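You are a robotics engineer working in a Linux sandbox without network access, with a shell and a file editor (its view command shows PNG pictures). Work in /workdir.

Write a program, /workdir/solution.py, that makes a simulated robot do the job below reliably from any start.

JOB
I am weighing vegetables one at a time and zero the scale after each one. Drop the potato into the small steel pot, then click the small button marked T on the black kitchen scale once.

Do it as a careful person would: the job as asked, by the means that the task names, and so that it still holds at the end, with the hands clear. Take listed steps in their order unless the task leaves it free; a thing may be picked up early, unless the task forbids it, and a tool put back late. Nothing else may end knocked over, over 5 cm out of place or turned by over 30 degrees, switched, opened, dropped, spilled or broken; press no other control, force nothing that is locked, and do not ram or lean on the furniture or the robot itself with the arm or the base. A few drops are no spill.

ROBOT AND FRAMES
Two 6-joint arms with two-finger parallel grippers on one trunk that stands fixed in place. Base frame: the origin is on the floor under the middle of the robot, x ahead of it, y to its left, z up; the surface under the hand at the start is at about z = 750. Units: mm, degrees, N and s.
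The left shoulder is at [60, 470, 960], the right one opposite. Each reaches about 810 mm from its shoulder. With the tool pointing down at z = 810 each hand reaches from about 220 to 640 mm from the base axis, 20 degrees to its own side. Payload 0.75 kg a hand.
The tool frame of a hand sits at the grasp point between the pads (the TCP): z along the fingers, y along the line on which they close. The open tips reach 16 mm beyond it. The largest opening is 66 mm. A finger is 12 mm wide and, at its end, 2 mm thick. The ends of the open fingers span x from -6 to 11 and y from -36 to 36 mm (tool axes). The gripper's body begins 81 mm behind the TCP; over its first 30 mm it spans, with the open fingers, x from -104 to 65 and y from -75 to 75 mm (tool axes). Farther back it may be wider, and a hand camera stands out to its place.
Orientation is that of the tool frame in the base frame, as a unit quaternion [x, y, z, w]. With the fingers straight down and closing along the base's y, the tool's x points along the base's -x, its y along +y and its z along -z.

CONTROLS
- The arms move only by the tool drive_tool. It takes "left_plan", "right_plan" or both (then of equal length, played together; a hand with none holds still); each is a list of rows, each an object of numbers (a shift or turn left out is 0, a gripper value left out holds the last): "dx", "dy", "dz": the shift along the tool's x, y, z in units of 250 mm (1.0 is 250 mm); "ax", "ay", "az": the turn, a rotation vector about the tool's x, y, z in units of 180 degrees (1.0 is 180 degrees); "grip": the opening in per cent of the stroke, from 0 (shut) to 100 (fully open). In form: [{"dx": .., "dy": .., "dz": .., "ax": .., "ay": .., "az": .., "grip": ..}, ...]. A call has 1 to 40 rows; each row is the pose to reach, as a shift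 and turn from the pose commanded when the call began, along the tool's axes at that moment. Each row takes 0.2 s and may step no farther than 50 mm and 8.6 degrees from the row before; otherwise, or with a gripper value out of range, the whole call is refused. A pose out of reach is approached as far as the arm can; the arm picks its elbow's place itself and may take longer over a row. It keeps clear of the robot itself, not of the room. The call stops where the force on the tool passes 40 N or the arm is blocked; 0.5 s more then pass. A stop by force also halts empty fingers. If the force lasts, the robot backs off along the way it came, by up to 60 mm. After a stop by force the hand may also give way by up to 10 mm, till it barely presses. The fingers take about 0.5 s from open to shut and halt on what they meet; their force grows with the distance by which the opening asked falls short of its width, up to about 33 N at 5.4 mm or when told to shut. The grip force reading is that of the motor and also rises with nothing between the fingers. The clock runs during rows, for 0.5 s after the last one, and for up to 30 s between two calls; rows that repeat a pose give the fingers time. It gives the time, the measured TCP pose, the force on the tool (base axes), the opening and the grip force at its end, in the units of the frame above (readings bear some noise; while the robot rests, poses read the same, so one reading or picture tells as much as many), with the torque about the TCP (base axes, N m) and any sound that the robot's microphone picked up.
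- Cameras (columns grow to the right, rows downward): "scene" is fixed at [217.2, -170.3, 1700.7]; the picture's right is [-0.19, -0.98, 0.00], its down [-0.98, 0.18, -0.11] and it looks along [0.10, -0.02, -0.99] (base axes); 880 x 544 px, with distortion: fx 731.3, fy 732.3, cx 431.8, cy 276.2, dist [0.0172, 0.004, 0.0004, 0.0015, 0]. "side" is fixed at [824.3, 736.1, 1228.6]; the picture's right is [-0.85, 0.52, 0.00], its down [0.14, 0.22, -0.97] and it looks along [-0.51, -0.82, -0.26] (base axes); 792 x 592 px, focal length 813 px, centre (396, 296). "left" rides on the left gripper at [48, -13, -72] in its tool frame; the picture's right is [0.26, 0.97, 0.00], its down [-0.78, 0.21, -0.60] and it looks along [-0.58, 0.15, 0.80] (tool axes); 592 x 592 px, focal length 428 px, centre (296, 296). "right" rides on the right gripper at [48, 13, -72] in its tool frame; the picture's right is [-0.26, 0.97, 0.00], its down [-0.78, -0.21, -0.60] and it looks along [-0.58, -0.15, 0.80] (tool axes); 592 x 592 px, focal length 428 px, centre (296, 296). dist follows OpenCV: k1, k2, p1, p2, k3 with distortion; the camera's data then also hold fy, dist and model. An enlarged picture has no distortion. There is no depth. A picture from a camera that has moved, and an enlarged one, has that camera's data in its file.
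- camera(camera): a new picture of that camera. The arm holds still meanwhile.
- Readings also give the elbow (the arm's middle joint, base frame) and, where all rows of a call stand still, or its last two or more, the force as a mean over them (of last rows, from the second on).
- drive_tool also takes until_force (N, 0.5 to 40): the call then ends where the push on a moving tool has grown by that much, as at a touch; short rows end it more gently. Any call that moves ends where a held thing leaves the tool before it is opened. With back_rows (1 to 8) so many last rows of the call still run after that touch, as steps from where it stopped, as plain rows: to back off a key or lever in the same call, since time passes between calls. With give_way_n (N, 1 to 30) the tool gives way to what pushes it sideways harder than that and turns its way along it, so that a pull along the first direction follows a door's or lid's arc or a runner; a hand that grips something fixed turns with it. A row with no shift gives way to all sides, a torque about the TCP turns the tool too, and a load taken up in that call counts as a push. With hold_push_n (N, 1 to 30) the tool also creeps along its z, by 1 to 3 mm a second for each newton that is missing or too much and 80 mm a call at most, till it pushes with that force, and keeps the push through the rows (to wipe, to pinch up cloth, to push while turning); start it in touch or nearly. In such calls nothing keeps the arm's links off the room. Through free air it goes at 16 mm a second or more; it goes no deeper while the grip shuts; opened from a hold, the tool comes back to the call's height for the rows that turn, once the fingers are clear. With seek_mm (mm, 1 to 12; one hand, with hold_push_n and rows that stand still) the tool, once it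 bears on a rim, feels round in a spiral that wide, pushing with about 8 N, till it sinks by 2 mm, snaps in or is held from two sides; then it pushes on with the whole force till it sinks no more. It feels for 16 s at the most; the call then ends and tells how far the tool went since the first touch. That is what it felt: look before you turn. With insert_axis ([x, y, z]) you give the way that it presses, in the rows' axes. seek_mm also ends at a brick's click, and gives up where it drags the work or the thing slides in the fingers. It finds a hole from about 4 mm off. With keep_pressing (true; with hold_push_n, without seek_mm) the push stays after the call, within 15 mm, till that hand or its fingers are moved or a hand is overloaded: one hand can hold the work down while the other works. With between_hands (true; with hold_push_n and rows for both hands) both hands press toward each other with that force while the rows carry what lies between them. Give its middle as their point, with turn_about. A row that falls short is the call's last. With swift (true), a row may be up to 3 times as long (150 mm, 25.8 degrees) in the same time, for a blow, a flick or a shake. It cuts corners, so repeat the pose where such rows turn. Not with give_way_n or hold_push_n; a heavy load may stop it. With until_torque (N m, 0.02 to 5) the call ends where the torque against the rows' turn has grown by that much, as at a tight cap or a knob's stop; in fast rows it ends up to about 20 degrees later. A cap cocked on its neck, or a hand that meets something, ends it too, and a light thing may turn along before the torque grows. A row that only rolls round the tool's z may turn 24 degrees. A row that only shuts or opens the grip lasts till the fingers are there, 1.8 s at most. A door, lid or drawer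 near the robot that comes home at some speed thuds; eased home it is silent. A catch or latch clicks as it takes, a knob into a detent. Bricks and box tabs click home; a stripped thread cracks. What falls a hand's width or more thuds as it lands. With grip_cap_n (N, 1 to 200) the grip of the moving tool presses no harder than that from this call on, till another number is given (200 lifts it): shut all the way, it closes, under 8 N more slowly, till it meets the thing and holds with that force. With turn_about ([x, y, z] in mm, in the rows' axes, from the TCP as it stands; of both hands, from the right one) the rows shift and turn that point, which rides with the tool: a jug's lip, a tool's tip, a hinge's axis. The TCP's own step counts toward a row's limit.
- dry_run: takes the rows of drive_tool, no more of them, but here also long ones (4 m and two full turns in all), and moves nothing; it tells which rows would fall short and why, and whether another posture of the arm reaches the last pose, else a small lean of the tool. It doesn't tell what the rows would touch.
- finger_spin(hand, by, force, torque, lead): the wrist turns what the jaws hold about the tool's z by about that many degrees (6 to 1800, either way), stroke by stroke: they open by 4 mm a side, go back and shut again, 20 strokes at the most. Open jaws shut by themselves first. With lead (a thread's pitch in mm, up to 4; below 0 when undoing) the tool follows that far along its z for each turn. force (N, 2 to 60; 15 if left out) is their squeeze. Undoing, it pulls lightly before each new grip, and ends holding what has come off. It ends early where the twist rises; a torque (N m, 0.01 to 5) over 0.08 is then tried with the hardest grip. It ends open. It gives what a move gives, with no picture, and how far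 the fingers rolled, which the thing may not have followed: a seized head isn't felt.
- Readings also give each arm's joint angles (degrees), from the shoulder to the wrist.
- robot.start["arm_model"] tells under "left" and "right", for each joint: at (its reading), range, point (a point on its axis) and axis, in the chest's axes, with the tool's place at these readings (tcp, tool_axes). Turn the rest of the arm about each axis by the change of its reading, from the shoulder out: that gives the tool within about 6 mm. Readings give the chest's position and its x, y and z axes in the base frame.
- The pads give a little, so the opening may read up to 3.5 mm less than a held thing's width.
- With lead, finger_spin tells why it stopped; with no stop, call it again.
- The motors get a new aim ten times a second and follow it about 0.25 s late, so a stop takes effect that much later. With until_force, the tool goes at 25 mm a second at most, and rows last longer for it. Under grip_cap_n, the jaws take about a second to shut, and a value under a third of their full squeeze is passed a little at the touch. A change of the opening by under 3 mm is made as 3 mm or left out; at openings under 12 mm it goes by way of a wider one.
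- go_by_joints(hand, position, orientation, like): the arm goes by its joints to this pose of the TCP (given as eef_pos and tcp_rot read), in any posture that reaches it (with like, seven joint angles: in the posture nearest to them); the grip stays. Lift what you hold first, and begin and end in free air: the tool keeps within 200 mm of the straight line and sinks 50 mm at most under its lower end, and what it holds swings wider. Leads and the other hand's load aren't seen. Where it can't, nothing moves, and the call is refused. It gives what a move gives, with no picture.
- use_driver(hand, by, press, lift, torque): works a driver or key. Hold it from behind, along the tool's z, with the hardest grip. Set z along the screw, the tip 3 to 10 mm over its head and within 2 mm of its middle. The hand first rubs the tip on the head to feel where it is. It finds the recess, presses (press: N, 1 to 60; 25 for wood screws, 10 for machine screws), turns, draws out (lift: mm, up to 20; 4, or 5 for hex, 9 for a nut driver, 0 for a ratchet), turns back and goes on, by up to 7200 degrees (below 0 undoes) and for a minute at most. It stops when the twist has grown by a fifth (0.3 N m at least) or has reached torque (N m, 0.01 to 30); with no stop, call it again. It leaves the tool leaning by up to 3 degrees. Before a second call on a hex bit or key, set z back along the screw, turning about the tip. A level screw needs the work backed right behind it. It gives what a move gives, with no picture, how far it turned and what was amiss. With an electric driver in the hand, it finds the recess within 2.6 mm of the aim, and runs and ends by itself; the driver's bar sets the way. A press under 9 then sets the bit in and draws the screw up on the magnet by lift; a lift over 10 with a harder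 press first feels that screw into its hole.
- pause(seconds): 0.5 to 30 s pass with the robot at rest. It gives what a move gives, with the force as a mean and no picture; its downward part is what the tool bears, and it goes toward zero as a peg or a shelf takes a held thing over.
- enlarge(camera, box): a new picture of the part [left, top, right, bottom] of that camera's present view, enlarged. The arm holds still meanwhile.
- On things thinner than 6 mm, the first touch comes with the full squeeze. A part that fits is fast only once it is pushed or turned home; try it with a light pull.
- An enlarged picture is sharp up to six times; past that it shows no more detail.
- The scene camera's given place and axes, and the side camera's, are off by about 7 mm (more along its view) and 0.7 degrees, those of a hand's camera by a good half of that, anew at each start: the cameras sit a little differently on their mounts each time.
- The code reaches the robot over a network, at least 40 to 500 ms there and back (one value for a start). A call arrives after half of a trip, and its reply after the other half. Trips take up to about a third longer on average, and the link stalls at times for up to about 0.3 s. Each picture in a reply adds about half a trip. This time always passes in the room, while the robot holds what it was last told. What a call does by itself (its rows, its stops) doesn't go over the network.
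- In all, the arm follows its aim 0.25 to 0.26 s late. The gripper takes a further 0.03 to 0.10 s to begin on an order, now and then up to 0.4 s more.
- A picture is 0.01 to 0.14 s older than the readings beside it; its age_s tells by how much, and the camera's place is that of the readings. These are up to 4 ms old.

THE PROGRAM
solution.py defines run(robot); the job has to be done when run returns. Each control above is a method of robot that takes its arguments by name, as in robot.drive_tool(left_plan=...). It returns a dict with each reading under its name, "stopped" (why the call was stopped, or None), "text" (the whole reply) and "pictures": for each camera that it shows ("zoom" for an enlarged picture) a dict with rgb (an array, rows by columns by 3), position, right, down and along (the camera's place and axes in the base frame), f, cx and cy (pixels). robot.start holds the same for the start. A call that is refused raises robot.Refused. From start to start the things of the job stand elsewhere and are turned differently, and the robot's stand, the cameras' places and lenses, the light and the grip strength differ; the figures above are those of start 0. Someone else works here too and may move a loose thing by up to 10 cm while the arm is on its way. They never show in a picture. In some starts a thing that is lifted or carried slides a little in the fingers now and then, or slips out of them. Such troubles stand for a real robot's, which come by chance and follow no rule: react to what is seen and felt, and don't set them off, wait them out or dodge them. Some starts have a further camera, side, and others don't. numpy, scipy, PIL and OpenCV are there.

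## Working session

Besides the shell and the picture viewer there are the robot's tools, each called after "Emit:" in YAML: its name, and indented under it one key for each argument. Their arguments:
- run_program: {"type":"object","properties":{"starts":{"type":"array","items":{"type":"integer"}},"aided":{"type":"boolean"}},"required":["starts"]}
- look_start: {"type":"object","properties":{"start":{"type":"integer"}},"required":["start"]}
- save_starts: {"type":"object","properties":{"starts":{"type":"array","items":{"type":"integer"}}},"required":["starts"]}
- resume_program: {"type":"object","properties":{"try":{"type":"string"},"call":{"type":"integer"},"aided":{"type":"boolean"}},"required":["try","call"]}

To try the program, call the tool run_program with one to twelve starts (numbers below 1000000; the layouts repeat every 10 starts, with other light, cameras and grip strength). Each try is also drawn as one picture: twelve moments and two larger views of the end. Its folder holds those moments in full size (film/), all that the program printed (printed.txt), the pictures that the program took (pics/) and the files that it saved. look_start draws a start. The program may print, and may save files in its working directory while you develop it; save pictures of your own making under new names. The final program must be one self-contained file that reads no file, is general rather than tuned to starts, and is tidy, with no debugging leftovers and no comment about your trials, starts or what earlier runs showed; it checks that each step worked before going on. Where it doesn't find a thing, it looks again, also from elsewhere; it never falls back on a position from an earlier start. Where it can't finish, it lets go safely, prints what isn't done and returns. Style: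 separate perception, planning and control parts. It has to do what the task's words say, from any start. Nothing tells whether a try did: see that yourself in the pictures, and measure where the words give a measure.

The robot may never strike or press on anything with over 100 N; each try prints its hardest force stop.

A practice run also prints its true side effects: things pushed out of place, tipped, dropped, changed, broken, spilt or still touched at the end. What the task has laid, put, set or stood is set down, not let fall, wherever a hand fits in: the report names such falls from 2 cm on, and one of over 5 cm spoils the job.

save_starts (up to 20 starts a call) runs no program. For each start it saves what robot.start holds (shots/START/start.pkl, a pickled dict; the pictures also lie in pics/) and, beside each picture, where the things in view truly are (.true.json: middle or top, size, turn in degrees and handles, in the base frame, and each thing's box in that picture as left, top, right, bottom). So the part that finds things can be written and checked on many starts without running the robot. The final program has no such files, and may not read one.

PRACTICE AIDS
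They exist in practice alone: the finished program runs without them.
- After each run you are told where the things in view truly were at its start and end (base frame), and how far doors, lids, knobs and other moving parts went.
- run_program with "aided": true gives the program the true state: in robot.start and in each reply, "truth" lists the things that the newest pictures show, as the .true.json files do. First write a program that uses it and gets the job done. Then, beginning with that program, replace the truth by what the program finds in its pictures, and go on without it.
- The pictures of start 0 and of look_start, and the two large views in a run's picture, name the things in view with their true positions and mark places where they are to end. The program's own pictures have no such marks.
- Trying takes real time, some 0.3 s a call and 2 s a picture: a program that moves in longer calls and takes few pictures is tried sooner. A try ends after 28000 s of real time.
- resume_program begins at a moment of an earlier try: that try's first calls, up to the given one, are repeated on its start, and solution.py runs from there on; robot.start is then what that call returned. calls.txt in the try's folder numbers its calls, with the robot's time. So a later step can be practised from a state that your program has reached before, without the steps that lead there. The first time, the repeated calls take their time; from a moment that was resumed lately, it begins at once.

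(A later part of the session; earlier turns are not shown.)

```bash
cd /workdir && ls -la . dev runs && cat dev/p1_perception.py
```

```text
.:
total 32
drwxr-xr-x  7 agent agent 4096 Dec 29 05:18 .
drwxr-xr-x 22 root  root  4096 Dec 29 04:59 ..
drwxr-xr-x  2 agent agent 4096 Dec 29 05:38 dev
drwxr-xr-x  2 agent agent 4096 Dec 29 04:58 pics
drwxr-xr-x 12 agent agent 4096 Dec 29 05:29 runs
drwxr-xr-x 22 agent agent 4096 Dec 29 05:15 shots
-rw-r--r--  1 agent agent 3925 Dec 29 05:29 solution.py
drwxr-xr-x  3 agent agent 4096 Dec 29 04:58 start0

dev:
total 16992
drwxr-xr-x 2 agent agent    4096 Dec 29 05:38 .
drwxr-xr-x 7 agent agent    4096 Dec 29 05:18 ..
-rw-r--r-- 1 agent agent    1745 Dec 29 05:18 base.py
-rw-r--r-- 1 agent agent    2516 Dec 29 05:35 col.py
-rw-r--r-- 1 agent agent    1214 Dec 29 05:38 ev_scene.py
-rw-r--r-- 1 agent agent    1071 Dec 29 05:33 fing.py
-rw-r--r-- 1 agent agent    2776 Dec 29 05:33 fing2.py
-rw-r--r-- 1 agent agent    3200 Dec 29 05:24 fit0.py
-rw-r--r-- 1 agent agent    1257 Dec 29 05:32 fr.py
-rw-r--r-- 1 agent agent     672 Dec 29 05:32 fr2.py
-rw-r--r-- 1 agent agent    1409 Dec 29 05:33 fr3.py
-rw-r--r-- 1 agent agent     626 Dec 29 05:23 geo.py
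-rw-r--r-- 1 agent agent    1082 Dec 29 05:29 kin.py
-rw-r--r-- 1 agent agent 4157628 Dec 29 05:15 m_a.png
-rw-r--r-- 1 agent agent 4286343 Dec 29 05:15 m_b.png
-rw-r--r-- 1 agent agent 3526264 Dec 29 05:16 m_left.png
-rw-r--r-- 1 agent agent 3321622 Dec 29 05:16 m_right.png
-rw-r--r-- 1 agent agent     818 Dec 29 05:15 mont.py
-rw-r--r-- 1 agent agent   26620 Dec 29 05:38 p1_perception.py
-rw-r--r-- 1 agent agent     543 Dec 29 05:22 showlog.py
-rw-r--r-- 1 agent agent 2011107 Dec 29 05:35 v.png

runs:
total 48
drwxr-xr-x 12 agent agent 4096 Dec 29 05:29 .
drwxr-xr-x  7 agent agent 4096 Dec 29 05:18 ..
drwxr-xr-x  4 agent agent 4096 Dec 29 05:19 002_start0
drwxr-xr-x  4 agent agent 4096 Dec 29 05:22 003_start0
drwxr-xr-x  4 agent agent 4096 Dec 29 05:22 003_start2
drwxr-xr-x  4 agent agent 4096 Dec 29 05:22 003_start4
drwxr-xr-x  4 agent agent 4096 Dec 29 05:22 003_start5
drwxr-xr-x  4 agent agent 4096 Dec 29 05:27 004_start0
drwxr-xr-x  4 agent agent 4096 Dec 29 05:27 004_start9
drwxr-xr-x  4 agent agent 4096 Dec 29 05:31 005_start0
drwxr-xr-x  4 agent agent 4096 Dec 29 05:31 005_start2
drwxr-xr-x  4 agent agent 4096 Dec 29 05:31 005_start9
"""Drop the potato into the steel pot, then click the kitchen scale's T button once.

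The file has five parts: models, perception, planning, control and the job.
Lengths are in mm, angles in degrees and places in the base frame unless said otherwise.
"""
import copy
import itertools
from dataclasses import dataclass

import cv2
import numpy as np
from scipy.optimize import least_squares
from scipy.spatial import cKDTree
from scipy.spatial.transform import Rotation

# ======================================================================================
# Models: the shapes of the things and of the hand
# ======================================================================================

TABLE_Z = 750.0
WORK_CENTRE, WORK_SPAN = np.array([450.0, -50.0]), 400.0
STAND_FRONT_X, STAND_TOP_Z = 185.0, 836.0

POTATO_HALF = np.array([36.0, 26.0, 22.0])
POT_RIM_RADIUS, POT_MOUTH_RADIUS, POT_WALL_RADIUS = 64.7, 52.0, 54.0
POT_HEIGHT, POT_FLOOR = 80.0, 4.0
MILL_RADIUS, MILL_BOWL_Z, MILL_TOP_Z = 95.0, TABLE_Z + 125.0, TABLE_Z + 190.0
TRAY_TOP_Z = TABLE_Z + 75.0

# The scale's frame lies in the middle of its top; x points from the display to the far end.
SCALE_HALF, SCALE_CORNER, SCALE_HEIGHT = np.array([110.0, 85.0]), 20.0, 18.0
DISPLAY_CENTRE, DISPLAY_HALF = np.array([-86.0, 0.0, 0.0]), np.array([12.0, 30.0])
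BUTTON_TOP, BUTTON_RADIUS = np.array([-86.0, -55.0, 3.0]), 9.0
SCALE_TOP_Z = TABLE_Z + SCALE_HEIGHT
POT_RIM_Z = SCALE_TOP_Z + POT_HEIGHT

# The hand, in its tool frame.
FULL_OPENING = 66.0
TIP_X, TIP_Z, TIP_HALF_WIDTH, TIP_THICKNESS = 3.8, 16.0, 4.7, 3.2
FINGER_SPREAD, FINGER_FLARE, FINGER_LENGTH = 0.36, 0.43, 89.0
CAMERA_PLACE = {"left": np.array([48.0, -13.0, -72.0]), "right": np.array([48.0, 13.0, -72.0])}
HAND_BOXES = (((-24, -75, -102), (26, 75, -72)),      # rail
              ((-120, -27, -145), (-30, 27, -93)),    # housing
              ((30, -25, -90), (65, 25, -66)),        # camera
              ((-35, -35, -235), (35, 35, -102)))     # wrist

UP = np.array([0.0, 0.0, 1.0])
FINGERS_DOWN = np.diag([-1.0, 1.0, -1.0])


@dataclass
class Pose:
    position: np.ndarray
    rotation: np.ndarray

    @property
    def yaw(self):
        return np.degrees(np.arctan2(self.rotation[1, 0], self.rotation[0, 0]))

    def place(self, points):
        """Points of this frame, given in the base frame."""
        return np.asarray(points) @ self.rotation.T + self.position

    def local(self, points):
        """Points of the base frame, given in this frame."""
        return (np.asarray(points) - self.position) @ self.rotation

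    def shifted(self, shift):
        return Pose(self.position + shift, self.rotation)

    def backed(self, distance):
        """The tool pose drawn back along the fingers."""
        return self.shifted(-distance * self.rotation[:, 2])


def turn(rotation_vector):
    return Rotation.from_rotvec(rotation_vector, degrees=True).as_matrix()


def turn_between(first, second):
    """The rotation vector, in base axes, that takes one orientation to another."""
    return Rotation.from_matrix(second @ first.T).as_rotvec(degrees=True)


def unit(vectors):
    return vectors / np.linalg.norm(vectors, axis=-1, keepdims=True)


def gap(first, second):
    """The level distance between two places."""
    return float(np.linalg.norm(np.asarray(first)[:2] - np.asarray(second)[:2]))


def lattice(*axes):
    return np.stack(np.meshgrid(*axes, indexing="ij"), axis=-1)


def circle_outline(centre, radius, count):
    """An outline is an array of rows: a point, then the edge's level normal there."""
    angles = np.linspace(0, 2 * np.pi, count, endpoint=False)
    normals = np.stack([np.cos(angles), np.sin(angles), np.zeros(count)], axis=1)
    return np.hstack([np.asarray(centre) + radius * normals, normals])


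def box_outline(centre, half, corner, step):
    rows = []
    for side in (-1, 1):
        rows += [[side * half[0], y, 0, side, 0, 0]
                 for y in np.arange(corner - half[1], half[1] - corner + 0.1, step)]
        rows += [[x, side * half[1], 0, 0, side, 0]
                 for x in np.arange(corner - half[0], half[0] - corner + 0.1, step)]
    return np.array(rows, float) + np.r_[centre, 0, 0, 0]


def finger_points(side, opening, heights):
    """Points round one finger at the given heights over its tip, in the tool frame."""
    points = []
    for height in heights:
        half_width = TIP_HALF_WIDTH + FINGER_SPREAD * min(height, 62.0)
        outer = TIP_THICKNESS + FINGER_FLARE * min(height, 56.0)
        inner = 0.1 * min(height, 56.0)
        points += [[TIP_X + across * half_width, side * (opening / 2 + depth), TIP_Z - height]
                   for across in (-1, 0, 1) for depth in (inner, outer)]
    return np.array(points)


def pot_hull(rim):
    return np.vstack([circle_outline(rim, POT_RIM_RADIUS + 2, 24)[:, :3],
                      circle_outline(rim - POT_HEIGHT * UP, POT_WALL_RADIUS + 2, 24)[:, :3]])


RIM_OUTLINE = np.vstack([circle_outline((0, 0, 0), POT_RIM_RADIUS, 72),
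                         circle_outline((0, 0, 0), POT_MOUTH_RADIUS, 48)])
CASE_OUTLINE = box_outline((0, 0, -1), SCALE_HALF, SCALE_CORNER, 6.5)
DISPLAY_OUTLINE = box_outline(DISPLAY_CENTRE, DISPLAY_HALF, 3.0, 3.0)
BUTTON_OUTLINE = circle_outline(BUTTON_TOP - UP, BUTTON_RADIUS, 16)
SCALE_OUTLINE = np.vstack([CASE_OUTLINE, DISPLAY_OUTLINE, BUTTON_OUTLINE])


# ======================================================================================
# Perception: from pictures to the places of things
# ======================================================================================

class View:
    """A picture with its camera's geometry, its colour measures and its unblocked part."""

    def __init__(self, picture):
        self.position = np.array(picture["position"], float)
        self.axes = np.array([picture["right"], picture["down"], picture["along"]], float)
        self.focal = np.array([picture["f"], picture.get("fy", picture["f"])], float)
        self.centre = np.array([picture["cx"], picture["cy"]], float) - 0.5
        self.distortion = np.array(picture.get("dist", np.zeros(5)), float)

        smooth = cv2.GaussianBlur(np.asarray(picture["rgb"], np.float32), (0, 0), 1.0)
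        red, green, blue = cv2.split(np.log(smooth + 8))
        self.grey = smooth.mean(axis=2)
        self.redness = red - green
        self.yellowness = green - blue - 0.85 * self.redness
        soft = np.log(smooth + 25)
        self.shade = np.dstack([soft.mean(axis=2), 2 * (soft[..., 0] - soft[..., 2])])
        self.clear = np.zeros(self.grey.shape, np.float32)
        self.clear[3:-3, 3:-3] = 1

    def project(self, points):
        """Pixels of points; those behind the camera land far outside the picture."""
        seen = (np.asarray(points) - self.position) @ self.axes.T
        depth = np.maximum(seen[..., 2], 1e-3)
        x, y = np.clip(seen[..., 0] / depth, -20, 20), np.clip(seen[..., 1] / depth, -20, 20)
        k1, k2, p1, p2, k3 = self.distortion
        r2 = np.minimum(x * x + y * y, 1.0)
        radial = 1 + r2 * (k1 + r2 * (k2 + r2 * k3))
        bent = np.stack([x * radial + 2 * p1 * x * y + p2 * (r2 + 2 * x * x),
                         y * radial + 2 * p2 * x * y + p1 * (r2 + 2 * y * y)], axis=-1)
        return self.centre + self.focal * bent

    def rays(self, pixels):
        normalised = (np.asarray(pixels, float).reshape(-1, 1, 2) - self.centre) / self.focal
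        straight = cv2.undistortPoints(normalised, np.eye(3), self.distortion).reshape(-1, 2)
        return unit(np.c_[straight, np.ones(len(straight))] @ self.axes)

    def on_level(self, pixels, z):
        """Where the rays of pixels meet the height z; rays that miss it end far away."""
        rays = self.rays(pixels)
        return self.position + rays * (z - self.position[2]) / np.minimum(rays[:, 2:], -1e-3)

    def pixels_per_mm(self, point):
        return self.focal[0] / np.linalg.norm(point - self.position)

    def sample(self, image, points):
        return sample_pixels(image, self.project(points))

    def sees(self, points):
        return self.sample(self.clear, points) > 0.99

    def moved(self, shift):
        view = copy.copy(self)
        view.position = self.position + shift
        return view

    def without(self, mask):
        view = copy.copy(self)
        view.clear = self.clear * (cv2.dilate(mask.astype(np.uint8), np.ones((7, 7))) == 0)
        return view

    def without_hull(self, points):
        """This view with the silhouette of a convex body blocked out."""
        ahead = points[(points - self.position) @ self.axes[2] > 1.0]
        mask = np.zeros(self.grey.shape, np.uint8)
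        if len(ahead) >= 3:
            cv2.fillConvexPoly(mask, cv2.convexHull(self.project(ahead).astype(np.int32)), 1)
        return self.without(mask)


def sample_pixels(image, pixels):
    grid = pixels.reshape(-1, pixels.shape[-2], 2).astype(np.float32)
    values = cv2.remap(image, grid, None, cv2.INTER_LINEAR, borderMode=cv2.BORDER_REPLICATE)
    return values.reshape(pixels.shape[:-1] + image.shape[2:])


def edge_normals(view, points, tangents):
    """The pixels of points on an edge, and the edge's normals in the picture."""
    pixels = view.project(points)
    along = unit(view.project(points + 0.2 * tangents) - pixels + 1e-9)
    return pixels, np.stack([-along[:, 1], along[:, 0]], axis=1)


def blobs(mask, least_area):
    """The connected parts of a mask, each as a mask."""
    count, labels, stats, _ = cv2.connectedComponentsWithStats(mask.astype(np.uint8))
    return [labels == k for k in range(1, count) if stats[k, cv2.CC_STAT_AREA] >= least_area]


def blob_border(blob):
    borders, _ = cv2.findContours(blob.astype(np.uint8), cv2.RETR_EXTERNAL, cv2.CHAIN_APPROX_NONE)
    return max(borders, key=len)[:, 0].astype(float)


def opened(mask, size):
    return cv2.morphologyEx(mask.astype(np.uint8), cv2.MORPH_OPEN, np.ones((size, size))) > 0


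def in_work_area(point):
    return np.abs(point[:2] - WORK_CENTRE).max() < WORK_SPAN and point[0] > STAND_FRONT_X - 30


# ---- the hand's own camera -----------------------------------------------------------

def fingertip_silhouette():
    """Points and tangents along the edges of the open fingers, as a hand's camera sees them."""
    near, far, half = TIP_X + TIP_HALF_WIDTH, TIP_X - TIP_HALF_WIDTH, FULL_OPENING / 2
    outer_corner = np.array([near, half + TIP_THICKNESS, TIP_Z])
    inner_corner = np.array([far, half, TIP_Z])
    edges = ((outer_corner + 22 * np.array([0.2, FINGER_FLARE, -1]), outer_corner, 12),
             (np.array([near, half, TIP_Z]), inner_corner, 6),
             (inner_corner, inner_corner + 30 * np.array([-FINGER_SPREAD, 0.1, -1]), 14))
    points, tangents = [], []
    for side, (start, end, count) in itertools.product((-1, 1), edges):
        mirror = np.array([1, side, 1])
        points += list(np.linspace(start, end, count + 2)[1:-1] * mirror)
        tangents += [side * unit(end - start) * mirror] * count
    return np.array(points), np.array(tangents)


def find_camera_shift(view, tool):
    """How far a hand's camera sits off its given place (tool axes), told by the open fingers.

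    Also gives the share of the fingers' edges that bear this out.
    """
    points, tangents = fingertip_silhouette()
    points, tangents = tool.place(points), tangents @ tool.rotation.T
    light = np.log(view.grey + 30)
    _, normals = edge_normals(view, points, tangents)

    def pixels_for(shift):
        return view.project(points - (shift @ tool.rotation.T)[..., None, :])

    shifts = lattice(*[np.arange(-11.0, 11.1)] * 3).reshape(-1, 3)
    pixels = pixels_for(shifts)
    contrast = sample_pixels(light, pixels + 4 * normals) - sample_pixels(light, pixels - 4 * normals)
    shift = shifts[np.clip(contrast, -0.4, 0.4).mean(axis=1).argmax()]

    for reach in (8, 5, 3):
        steps = np.arange(-reach, reach + 0.1, 0.25)
        probes = pixels_for(shift)[:, None] + steps[:, None] * normals[:, None]
        profile = sample_pixels(light, probes)
        rise = profile[:, 4:] - profile[:, :-4]
        edges = probes[np.arange(len(points)), rise.argmax(axis=1) + 2]
        marked = rise.max(axis=1) > 0.05

        def misses(trial):
            return np.r_[((pixels_for(trial) - edges) * normals).sum(axis=1) * marked, trial / 6]

        fit = least_squares(misses, shift, loss="soft_l1")
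        shift = fit.x
    return shift, float(np.mean(marked & (np.abs(fit.fun[:-3]) < 1.2)))


def without_fingers(view, tool, opening):
    for side in (-1, 1):
        view = view.without_hull(tool.place(finger_points(side, opening, (-1, 56, 62, 75))))
    return view


# ---- flat outlines: the pot's rim and the scale's top --------------------------------

def match_outline(view, outline, centre, span, yaws, cell, count):
    """Likely level poses of an outline within span of centre, by the directions of edges."""
    half = int(np.linalg.norm(outline[:, :2], axis=1).max() / cell) + 3
    reach = int(span / cell)
    axis = cell * np.arange(-reach - half, reach + half + 1)
    plane = centre + lattice(axis, axis, [0.0])[:, :, 0]
    seen = cv2.erode(view.sees(plane).astype(np.float32), np.ones((3, 3)))
    shade = cv2.GaussianBlur(view.sample(view.shade, plane), (0, 0), 1.0)
    dx, dy = np.gradient(shade, axis=(0, 1))
    energy = (dx * dx + dy * dy).sum(axis=2) + 0.025 ** 2
    field = np.dstack([(dx * dx - dy * dy).sum(axis=2), 2 * (dx * dy).sum(axis=2)])
    field = (field * (seen / energy)[..., None]).astype(np.float32)

    scores = []
    for yaw in yaws:
        rotation = turn(yaw * UP)
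        cells = np.round(outline[:, :3] @ rotation.T / cell)[:, :2].astype(int) + half
        nx, ny, _ = (outline[:, 3:] @ rotation.T).T
        stamp = np.zeros((2 * half + 1, 2 * half + 1, 3), np.float32)
        np.add.at(stamp, tuple(cells.T), np.c_[nx * nx - ny * ny, 2 * nx * ny, np.ones(len(nx))])
        agreement = cv2.matchTemplate(field, stamp[..., :2].copy(), cv2.TM_CCORR)
        visible = cv2.matchTemplate(seen, stamp[..., 2].copy(), cv2.TM_CCORR)
        scores.append(agreement / (visible + 0.25 * len(outline)))
    scores = np.array(scores)

    poses, blank = [], int(9 / cell)
    for _ in range(count):
        k, i, j = np.unravel_index(scores.argmax(), scores.shape)
        if scores[k, i, j] < 0.15:
            break
        poses.append(Pose(centre + cell * np.array([i - reach, j - reach, 0.0]), turn(yaws[k] * UP)))
        alike = np.abs((np.asarray(yaws) - yaws[k] + 180) % 360 - 180) < 20
        scores[alike, max(i - blank, 0):i + blank + 1, max(j - blank, 0):j + blank + 1] = 0
    return poses


def trace_edges(view, outline, pose, reach):
    """For each point of an outline, the best edge within reach pixels across it.

    Gives the edges' pixels, the normals, their distances (infinite where there is no
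    edge) and which points are in view.
    """
    points = pose.place(outline[:, :3])
    pixels, normals = edge_normals(view, points, np.cross(outline[:, 3:], UP) @ pose.rotation.T)
    along = normals[:, None, ::-1] * [1, -1]
    steps = np.arange(-reach - 0.5, reach + 0.6, 0.5)
    probes = pixels[:, None] + steps[:, None] * normals[:, None]

    def slope(direction):
        ahead, behind = (sample_pixels(view.shade, probes + k * direction) for k in (1, -1))
        return np.linalg.norm(ahead - behind, axis=-1) / 2

    across, sideways = slope(normals[:, None]), slope(along)
    inner = across[:, 1:-1]
    peaks = (inner >= across[:, :-2]) & (inner >= across[:, 2:]) & (inner > 0.012)
    peaks &= inner > 2 * sideways[:, 1:-1]
    merit = peaks * np.sqrt(inner) * np.exp(-(steps[1:-1] / reach) ** 2)
    best = merit.argmax(axis=1) + 1
    in_view = view.sees(points)
    distances = np.where(peaks.any(axis=1) & in_view, np.abs(steps[best]), np.inf)
    return probes[np.arange(len(points)), best], normals, distances, in_view


def fit_outline(view, outline, guess, height_doubt):
    """The pose near a level guess that lays an outline on the picture's edges."""
    doubt = np.array([40.0, 40.0, height_doubt, 1.0, 1.0, 15.0])
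    scale = view.pixels_per_mm(guess.position)

    def pose_for(change):
        return Pose(guess.position + change[:3], turn(change[3:]) @ guess.rotation)

    change = np.zeros(6)
    for reach in (5.0, 3.5, 2.0, 1.5):
        reach = max(reach * scale, 2.5)
        edges, normals, distances, _ = trace_edges(view, outline, pose_for(change), reach)
        found = np.isfinite(distances)

        def misses(trial):
            pixels = view.project(pose_for(trial).place(outline[found, :3]))
            off = ((pixels - edges[found]) * normals[found]).sum(axis=1) / max(reach / 4, 1.0)
            return np.r_[np.sign(off) * np.sqrt(np.log1p(off ** 2)), 2 * trial / doubt]

        change = least_squares(misses, change, max_nfev=12).x
    return pose_for(change)


def support(view, outline, pose):
    """The share of an outline's visible points that lie on edges, and the share in view."""
    reach = max(1.2 * view.pixels_per_mm(pose.position), 1.5)
    _, _, distances, in_view = trace_edges(view, outline, pose, reach)
    return np.isfinite(distances).sum() / max(in_view.sum(), 1), in_view.mean()


# ---- the pot -------------------------------------------------------------------------

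def find_pot(view, near, span, least_seen=0.22):
    """The middle of the pot's rim within span of near, or None."""
    view = view.without(potato_colour(view))
    cell = 2.0 if span > 200 else 1.5
    flange = circle_outline((0, 0, 0), (POT_RIM_RADIUS + POT_MOUTH_RADIUS) / 2, 48)[:, :3]
    best, best_merit = None, 0.0
    for guess in match_outline(view, RIM_OUTLINE, near, span, [0.0], cell, 4):
        pose = fit_outline(view, RIM_OUTLINE, guess, 5.0)
        share, seen = support(view, RIM_OUTLINE, pose)
        ring = pose.place(flange)
        if seen < least_seen or share < 0.5 or not view.sees(ring).any():
            continue
        ring = ring[view.sees(ring)]
        steel = (view.sample(view.redness, ring) < 0.14) & (view.sample(view.grey, ring) > 90)
        merit = share * seen / (seen + 0.25)
        if steel.mean() > 0.6 and merit > best_merit and in_work_area(pose.position):
            best, best_merit = pose.position, merit
    return best


# ---- the scale, its button and its display -------------------------------------------

def find_scale_cases(view):
    """The two poses, likelier first, of a grey or black case of the scale's size; or none."""
    top = lattice(np.linspace(-100, 100, 15), np.linspace(-75, 75, 12), [0.0]).reshape(-1, 3)
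    around = CASE_OUTLINE[:, :3] + 14 * CASE_OUTLINE[:, 3:]
    centre = np.r_[WORK_CENTRE, SCALE_TOP_Z]
    for guess in match_outline(view, CASE_OUTLINE, centre, WORK_SPAN, np.arange(0, 180, 4.0), 2.5, 8):
        pose = fit_outline(view, CASE_OUTLINE, guess, 2.0)
        share, seen = support(view, CASE_OUTLINE, pose)
        inside = view.sample(view.redness, pose.place(top))
        outside = view.sample(view.redness, pose.place(around))
        grey = np.mean(np.abs(inside - 0.02) < 0.09) > 0.75 and np.median(outside - np.median(inside)) > 0.08
        if share > 0.5 and seen > 0.45 and grey:
            ends = [Pose(pose.position, turn((pose.yaw + half_turn) * UP)) for half_turn in (0, 180)]
            controls = np.vstack([DISPLAY_OUTLINE, BUTTON_OUTLINE, BUTTON_OUTLINE])
            return sorted(ends, key=lambda end: -np.prod(support(view, controls, end)) - 0.1 * end.rotation[0, 0])
    return []


def match_letter(view, scale):
    """The middle of the white T near the button's place on a scale, and how well it matches."""
    cell, reach = 0.25, 16
    letter_axis = np.arange(-6.0, 6.01, cell)
    x, y = np.meshgrid(letter_axis, letter_axis, indexing="ij")
    letter = ((np.abs(y) < 0.9) & (np.abs(x) < 4.5)) | ((np.abs(y) < 3.75) & (np.abs(x - 3.65) < 0.85))
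    blur = 1.3 / view.pixels_per_mm(scale.place(BUTTON_TOP)) / cell
    letter = cv2.GaussianBlur(letter.astype(np.float32), (0, 0), blur)

    axis = np.arange(-6.0 - reach * cell, 6.01 + reach * cell, cell)
    patch = view.sample(view.grey, scale.place(BUTTON_TOP + lattice(axis, axis, [0.0])[:, :, 0]))
    scores = cv2.matchTemplate(patch, letter, cv2.TM_CCOEFF_NORMED)
    i, j = np.unravel_index(scores.argmax(), scores.shape)
    return scale.place(BUTTON_TOP + cell * np.array([i - reach, j - reach, 0.0])), float(scores[i, j])


def find_scale(view, near, span, yaw_span):
    """The scale's pose near a guess, pinned at its T button; None unless the button shows."""
    button_outline = SCALE_OUTLINE - np.r_[BUTTON_TOP[:2], 0, 0, 0, 0]
    outline = button_outline[np.linalg.norm(button_outline[:, :2], axis=1) < 150]
    centre = near.place(BUTTON_TOP * [1, 1, 0])
    yaws = near.yaw + np.arange(-yaw_span, yaw_span + 0.1, 3.0)
    best, best_merit = None, 0.0
    for guess in match_outline(view, outline, centre, span, yaws, 1.5, 3):
        pose = fit_outline(view, outline, guess, 5.0)
        scale = Pose(pose.place(-BUTTON_TOP * [1, 1, 0]), pose.rotation)
        if not view.sees(scale.place(BUTTON_TOP)[None])[0]:
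            continue
        letter, likeness = match_letter(view, scale)
        case, display, button = (support(view, part, scale)[0]
                                 for part in (CASE_OUTLINE, DISPLAY_OUTLINE, BUTTON_OUTLINE))
        if likeness > 0.7 and max(case, display) > 0.35:
            scale = scale.shifted(letter - scale.place(BUTTON_TOP))
        elif not (button > 0.6 and case > 0.4 and max(case, display) > 0.6):
            continue
        merit = 2 * likeness + case + display + button
        if merit > best_merit:
            best, best_merit = Pose(scale.place(BUTTON_TOP), turn(scale.yaw * UP)), merit
    return None if best is None else Pose(best.place(-BUTTON_TOP), best.rotation)


def display_reads_zero(view, scale):
    """True for the short text of zero, False for the long one of a weight, None if unreadable."""
    columns = np.arange(-28.0, 28.1, 0.5)
    panel = scale.place(DISPLAY_CENTRE + lattice(np.arange(-9.0, 10.1, 0.5), columns, [0.0])[:, :, 0])
    grey = view.sample(view.grey, panel)
    paper = cv2.morphologyEx(grey, cv2.MORPH_CLOSE, np.ones((13, 13)))
    ink = (1 - grey / (paper + 1))[4:-4].mean(axis=0)
    legible = view.sees(panel).all(axis=0) & (paper.min(axis=0) > 45) & (paper.max(axis=0) < 250)

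    def inks(bands):
        chosen = [(columns > low) & (columns < high) for low, high in bands]
        return [ink[band].mean() for band in chosen if legible[band].all()]

    middle, ends = inks([(-13, -4), (3, 13)]), inks([(-24, -17), (17, 24)])
    if ends and max(ends) > 0.06:
        return False
    if ends and middle and min(middle) > 0.07 and max(ends) < 0.3 * min(middle):
        return True
    return None


# ---- the potato ----------------------------------------------------------------------

def potato_colour(view):
    """The pixels of a potato's dull yellow, apart from wood, greens, brass and oranges."""
    vivid = cv2.dilate(opened(view.yellowness > 0.75, 5).astype(np.uint8), np.ones((7, 7))) > 0
    return opened((view.yellowness > 0.17) & (view.redness > 0.06) & ~vivid, 5)


def fit_potato(view, border, guess, height_doubt):
    """The level pose whose ellipsoid touches the rays of a border, and the mean miss."""
    rays = view.rays(border)

    def pose_for(values):
        return Pose(values[:3], turn(values[3] * UP))

    def misses(values):
        pose, half = pose_for(values), POTATO_HALF * values[4]
        eye, looks = pose.local(view.position) / half, unit(rays @ pose.rotation / half)
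        off = (np.linalg.norm(np.cross(eye, looks), axis=1) - 1) * half[1]
        doubts = [(values[2] - guess[2]) / height_doubt, (values[4] - 1) / 0.025]
        return np.r_[off * np.sqrt(30 / len(off)), doubts]

    fits = [least_squares(misses, np.r_[guess, yaw, 1.0], loss="soft_l1", x_scale=[1, 1, 1, 3, 0.03])
            for yaw in (0.0, 60.0, 120.0)]
    fit = min(fits, key=lambda one: one.cost)
    miss = np.abs(fit.fun[:-2]).mean() * np.sqrt(len(rays) / 30)
    return pose_for(fit.x), miss + 0.5 * np.abs(fit.fun[-2:]).max()


def find_potato(view, rest_z, height_doubt=3.5, worst_miss=2.5):
    """The potato's pose (x along its length), or None. rest_z tells its height at a place."""
    best, best_miss = None, worst_miss
    for blob in blobs(potato_colour(view) & (view.clear > 0), 120):
        if not 0.2 < np.median(view.yellowness[blob]) < 0.62:
            continue
        border = blob_border(blob)
        middle = border.mean(axis=0)
        guess = view.on_level(middle, rest_z(view.on_level(middle, TABLE_Z + 40)[0]))[0]
        area = blob.sum() / view.pixels_per_mm(guess) ** 2 / (np.pi * POTATO_HALF[0] * POTATO_HALF[1])
        free = sample_pixels(cv2.erode(view.clear, np.ones((5, 5))), border) > 0.99
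        if not in_work_area(guess) or not 0.35 < area < 2.5 or free.mean() < 0.5:
            continue
        border = border[free]
        pose, miss = fit_potato(view, border[::len(border) // 80 + 1], guess, height_doubt)
        if miss < best_miss:
            best, best_miss = pose, miss
    return best


# ---- things to keep clear of ---------------------------------------------------------

def green_colour(view):
    return opened((view.redness < -0.2) & (view.yellowness > 0.4) & (view.clear > 0), 3)


def find_trays(view):
    """Level places covered by green things, such as the fruit tray."""
    rows, columns = np.nonzero(green_colour(view)[::3, ::3])
    if len(rows) == 0:
        return np.zeros((0, 2))
    return view.on_level(3 * np.c_[columns, rows], (TABLE_Z + TRAY_TOP_Z) / 2)[:, :2]


def find_mill(view):
    """The middle of the spice mill's brass bowl, or None."""
    brass = (view.yellowness > 0.5) & (view.redness > 0.03) & (view.clear > 0)
    near_green = cv2.dilate(green_colour(view).astype(np.uint8), np.ones((11, 11))) > 0
    bridged = cv2.morphologyEx(opened(brass, 3).astype(np.uint8), cv2.MORPH_CLOSE, np.ones((25, 25)))
    for blob in sorted(blobs(bridged, 300), key=lambda one: -one.sum()):
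        border = blob_border(blob)
        if near_green[border[:, 1].astype(int), border[:, 0].astype(int)].mean() > 0.35:
            continue
        level = view.on_level(border, MILL_BOWL_Z)[:, :2]
        centre, radius = cv2.minEnclosingCircle(level.astype(np.float32))
        whole = sample_pixels(cv2.erode(view.clear, np.ones((5, 5))), border).mean() > 0.85
        if whole and 35 < radius < 85 and in_work_area(np.array(centre)):
            return np.array(centre)
    return None
```

```bash
cd /workdir && cat dev/kin.py dev/base.py dev/ev_scene.py dev/mont.py dev/showlog.py dev/geo.py; cat solution.py | head -150
```

```text
class Kin:
    def __init__(s,start,h):
        m=start['arm_model'][h]; s.idx=[i for i,r in enumerate(m['range']) if r[1]>r[0]]
        c=np.array(start['chest position'])
        s.at=np.array(m['at'])[s.idx]; s.pt=np.array(m['point'])[s.idx]+c; s.ax=np.array(m['axis'])[s.idx]; s.ax/=np.linalg.norm(s.ax,axis=1)[:,None]
        s.tcp=np.array(m['tcp'])+c; s.R=Rot.from_matrix(np.array(m['tool_axes']).T).as_matrix()
    def fk(s,q):
        Rs=Rot.from_rotvec(s.ax*(q-s.at)[:,None],degrees=True).as_matrix()
        R=np.eye(3); t=np.zeros(3); A=[];P=[]
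        for Rj,a,p in zip(Rs,s.ax,s.pt):
            A.append(R@a); P.append(R@p+t); t=t+R@(p-Rj@p); R=R@Rj
        p=R@s.tcp+t; A=np.array(A)
        return p,R@s.R,np.vstack([np.cross(A,p-np.array(P)).T,A.T])
    def ik(s,p,R,q):
        q=np.array(q,float)
        for _ in range(30):
            p1,R1,J=s.fk(q); e=np.r_[p-p1,Rot.from_matrix(R@R1.T).as_rotvec()]
            if np.abs(e*[1,1,1,200,200,200]).max()<.01: break
            d=np.degrees(np.linalg.solve(J,e)); q+=d*min(1,20/np.abs(d).max())
        return q
import numpy as np, pickle, cv2
from scipy.spatial.transform import Rotation as Rot
DOWN=np.array([[-1.,0,0],[0,1,0],[0,0,-1]])
def ori(yaw,pitch=0,roll=0):
    return Rot.from_euler('z',yaw,degrees=True).as_matrix()@DOWN@Rot.from_euler('YX',[pitch,roll],degrees=True).as_matrix()
class X:
    def __init__(s,robot):
        s.r=robot; s.last=dict(robot.start); s.log=[]
    def note(s,tag,rep):
        s.last.update(rep); s.log.append((tag,rep)); return rep
    def pose(s,h):
        return np.array(s.last[h+'_eef_pos']),Rot.from_quat(s.last[h+'_tcp_rot']).as_matrix()
    def rows(s,h,p,R,step=30,astep=7,grip=None,hold=1):
        p0,R0=s.pose(h)
        d=R0.T@(np.array(p)-p0); w=Rot.from_matrix(R0.T@R).as_rotvec(degrees=True)
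        n=int(max(1,np.ceil(np.linalg.norm(d)/step),np.ceil(np.linalg.norm(w)/astep)))
        out=[]
        for k in list(range(1,n+1))+[n]*hold:
            a=d*k/n/250; b=w*k/n/180
            row=dict(dx=a[0],dy=a[1],dz=a[2],ax=b[0],ay=b[1],az=b[2])
            row={k:float(v) for k,v in row.items()}
            if grip is not None: row['grip']=grip
            out.append(row)
        return out
    def move(s,h,p,R,tag='move',step=30,grip=None,hold=1,**kw):
        rep=s.r.drive_tool(**{h+'_plan':s.rows(h,p,R,step=step,grip=grip,hold=hold)},**kw)
        s.note(tag,rep); p1,R1=s.pose(h)
        print(tag,h,'t',rep['time_s'],'err',np.round(p1-p,1),np.round(Rot.from_matrix(R1@R.T).as_rotvec(degrees=True),1),'F',rep[h+'_wrist_force'],'open',rep[h+'_opening'],rep[h+'_grasp_force'],'stop',rep['stopped'],list(rep['pictures']))
        return rep
    def cam(s,c,tag='cam'):
        return s.note(tag,s.r.camera(camera=c))
    def save(s,name='log.pkl'):
        pickle.dump(s.log,open(name,'wb'))
import sys,json,pickle,time; sys.path.insert(0,'dev')
from p1_perception import *
np.set_printoptions(precision=1,suppress=True,linewidth=200)
for i in map(int,sys.argv[1:]):
    s=pickle.load(open(f'shots/{i}/start.pkl','rb')); T={}
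    for c in s['pictures']:
        for t in json.load(open(f'shots/{i}/pics/000_{c}.true.json'))['things']: T[t['name']]=t
    t0=time.time(); v=View(s['pictures']['scene'])
    pot=find_pot(v,np.r_[WORK_CENTRE,POT_RIM_Z],WORK_SPAN); t1=time.time()
    sc=find_scale_cases(v if pot is None else v.without_hull(pot_hull(pot))); t2=time.time()
    po=find_potato(v,lambda p:772.); mill=find_mill(v)
    tool=Pose(np.array(s['right_eef_pos']),Rotation.from_quat(s['right_tcp_rot']).as_matrix()); hv=View(s['pictures']['right'])
    sh,q=find_camera_shift(hv,tool)
    print(i,'pot',None if pot is None else pot-T['small steel pot']['centre']-[0,0,40],'scale',[((a.position-T['kitchen scale']['centre'])[:2],round(a.yaw,1)) for a in sc[:1]],
      'potato',None if po is None else (po.position-T['potato']['centre'],round((po.yaw-T['potato']['yaw']+90)%180-90)),'mill',None if mill is None else mill-T['box spice mill']['centre'][:2],'cam',sh,round(q,2),'t %.1f %.1f'%(t1-t0,t2-t1))
import pickle,cv2,numpy as np,sys
def mont(ims,cols,w):
    out=[]
    for im in ims:
        h=int(im.shape[0]*w/im.shape[1]); out.append(cv2.resize(im,(w,h),interpolation=cv2.INTER_AREA))
    H=max(o.shape[0] for o in out)
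    out=[np.pad(o,((0,H-o.shape[0]),(0,0),(0,0))) for o in out]
    while len(out)%cols: out.append(np.zeros_like(out[0]))
    return np.vstack([np.hstack(out[i:i+cols]) for i in range(0,len(out),cols)])
if __name__=='__main__':
    for name,rng in (('a',range(0,6)),('b',range(6,12))):
        ims=[]
        for i in rng:
            s=pickle.load(open(f'shots/{i}/start.pkl','rb'))
            im=s['pictures']['scene']['rgb'][...,::-1].copy()
            cv2.putText(im,str(i),(10,530),0,1.2,(0,255,0),2)
            ims.append(im)
        cv2.imwrite(f'dev/m_{name}.png',mont(ims,2,880))
import sys,pickle; sys.path.insert(0,'dev')
from mont import *
run=sys.argv[1]; cols=int(sys.argv[2]); w=int(sys.argv[3]); cams=sys.argv[4].split(',') if len(sys.argv)>4 else None
L=pickle.load(open(f'runs/{run}/log.pkl','rb')); ims=[]
for tag,r in L:
    if tag=='start': continue
    for c,p in r['pictures'].items():
        if cams and c not in cams: continue
        im=p['rgb'][...,::-1].copy(); cv2.putText(im,f'{tag} {r.get("time_s","")}',(5,im.shape[0]-10),0,0.9,(0,255,0),2); ims.append(im)
cv2.imwrite('dev/v.png',mont(ims,cols,w))
import numpy as np,cv2,pickle
def proj(p,P):
    q=np.asarray(P,float)-p['position']
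    x=q@p['right']/(q@p['along']); y=q@p['down']/(q@p['along'])
    d=p.get('dist')
    if d is not None:
        r2=x*x+y*y; k=1+d[0]*r2+d[1]*r2*r2+d[4]*r2**3
        x,y=x*k+2*d[2]*x*y+d[3]*(r2+2*x*x), y*k+d[2]*(r2+2*y*y)+2*d[3]*x*y
    return np.stack([p['cx']+p['f']*x,p['cy']+p.get('fy',p['f'])*y],-1)
def rect(p,c,half,z,res):
    a=np.arange(half,-half,-res)
    X,Y=np.meshgrid(a+c[0],a+c[1],indexing='ij')
    uv=proj(p,np.stack([X,Y,X*0+z],-1)).astype(np.float32)
    return cv2.remap(p['rgb'],uv[...,0],uv[...,1],cv2.INTER_CUBIC)
import numpy as np, pickle, cv2
from scipy.spatial.transform import Rotation as Rot
DOWN=np.array([[-1.,0,0],[0,1,0],[0,0,-1]])
def ori(yaw,pitch=0,roll=0):
    return Rot.from_euler('z',yaw,degrees=True).as_matrix()@DOWN@Rot.from_euler('YX',[pitch,roll],degrees=True).as_matrix()
class X:
    def __init__(s,robot):
        s.r=robot; s.last=dict(robot.start); s.log=[]
    def note(s,tag,rep):
        s.last.update(rep); s.log.append((tag,rep)); return rep
    def pose(s,h):
        return np.array(s.last[h+'_eef_pos']),Rot.from_quat(s.last[h+'_tcp_rot']).as_matrix()
    def rows(s,h,p,R,step=30,astep=7,grip=None,hold=1):
        p0,R0=s.pose(h)
        d=R0.T@(np.array(p)-p0); w=Rot.from_matrix(R0.T@R).as_rotvec(degrees=True)
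        n=int(max(1,np.ceil(np.linalg.norm(d)/step),np.ceil(np.linalg.norm(w)/astep)))
        out=[]
        for k in list(range(1,n+1))+[n]*hold:
            a=d*k/n/250; b=w*k/n/180
            row=dict(dx=a[0],dy=a[1],dz=a[2],ax=b[0],ay=b[1],az=b[2])
            row={k:float(v) for k,v in row.items()}
            if grip is not None: row['grip']=grip
            out.append(row)
        return out
    def move(s,h,p,R,tag='move',step=30,grip=None,hold=1,**kw):
        rep=s.r.drive_tool(**{h+'_plan':s.rows(h,p,R,step=step,grip=grip,hold=hold)},**kw)
        s.note(tag,rep); p1,R1=s.pose(h)
        print(tag,h,'t',rep['time_s'],'err',np.round(p1-p,1),np.round(Rot.from_matrix(R1@R.T).as_rotvec(degrees=True),1),'F',rep[h+'_wrist_force'],'open',rep[h+'_opening'],rep[h+'_grasp_force'],'stop',rep['stopped'],list(rep['pictures']))
        return rep
    def cam(s,c,tag='cam'):
        return s.note(tag,s.r.camera(camera=c))
    def save(s,name='log.pkl'):
        pickle.dump(s.log,open(name,'wb'))
class Kin:
    def __init__(s,start,h):
        m=start['arm_model'][h]; s.idx=[i for i,r in enumerate(m['range']) if r[1]>r[0]]
        c=np.array(start['chest position'])
        s.at=np.array(m['at'])[s.idx]; s.pt=np.array(m['point'])[s.idx]+c; s.ax=np.array(m['axis'])[s.idx]; s.ax/=np.linalg.norm(s.ax,axis=1)[:,None]
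        s.tcp=np.array(m['tcp'])+c; s.R=Rot.from_matrix(np.array(m['tool_axes']).T).as_matrix()
    def fk(s,q):
        Rs=Rot.from_rotvec(s.ax*(q-s.at)[:,None],degrees=True).as_matrix()
        R=np.eye(3); t=np.zeros(3); A=[];P=[]
        for Rj,a,p in zip(Rs,s.ax,s.pt):
            A.append(R@a); P.append(R@p+t); t=t+R@(p-Rj@p); R=R@Rj
        p=R@s.tcp+t; A=np.array(A)
        return p,R@s.R,np.vstack([np.cross(A,p-np.array(P)).T,A.T])
    def ik(s,p,R,q):
        q=np.array(q,float)
        for _ in range(30):
            p1,R1,J=s.fk(q); e=np.r_[p-p1,Rot.from_matrix(R@R1.T).as_rotvec()]
            if np.abs(e*[1,1,1,200,200,200]).max()<.01: break
            d=np.degrees(np.linalg.solve(J,e)); q+=d*min(1,20/np.abs(d).max())
        return q
def run(robot):
    x=X(robot); K=Kin(robot.start,'right'); rng=np.random.default_rng(1)
    x.move('left',[330,400,1060],ori(0))
    cp,cR=x.pose('right'); out=[]
    def go(p,R,step=30):
        nonlocal cp,cR
        d=cR.T@(p-cp); w=Rot.from_matrix(cR.T@R).as_rotvec(degrees=True)
        n=int(max(1,np.ceil(np.linalg.norm(d)/step),np.ceil(np.linalg.norm(w)/7)))
        rows=[dict(zip(('dx','dy','dz','ax','ay','az'),map(float,np.r_[d*k/n/250,w*k/n/180]))) for k in list(range(1,n+1))+[n]]
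        rep=robot.drive_tool(right_plan=rows); cp,cR=p,R
        out.append((p,R,{k:v for k,v in rep.items() if k!='text'}))
        if rep['stopped']: print(rep['stopped'])
    for k in range(14):
        r=rng.uniform(380,570); a=np.radians(rng.uniform(35,60))
        p=np.array([60+r*np.cos(a),-470+r*np.sin(a),rng.uniform(990,1020)]); 
        R=ori(rng.uniform(0,90),rng.uniform(-20,5),rng.uniform(-10,10))
        go(p,R)
        go(p+[0,0,-25],R,10)
        go(p+[0,0,-25]+rng.normal(0,4,3),R,10)
    pickle.dump(({k:v for k,v in robot.start.items() if k!='pictures'},out),open('fr.pkl','wb'))
```

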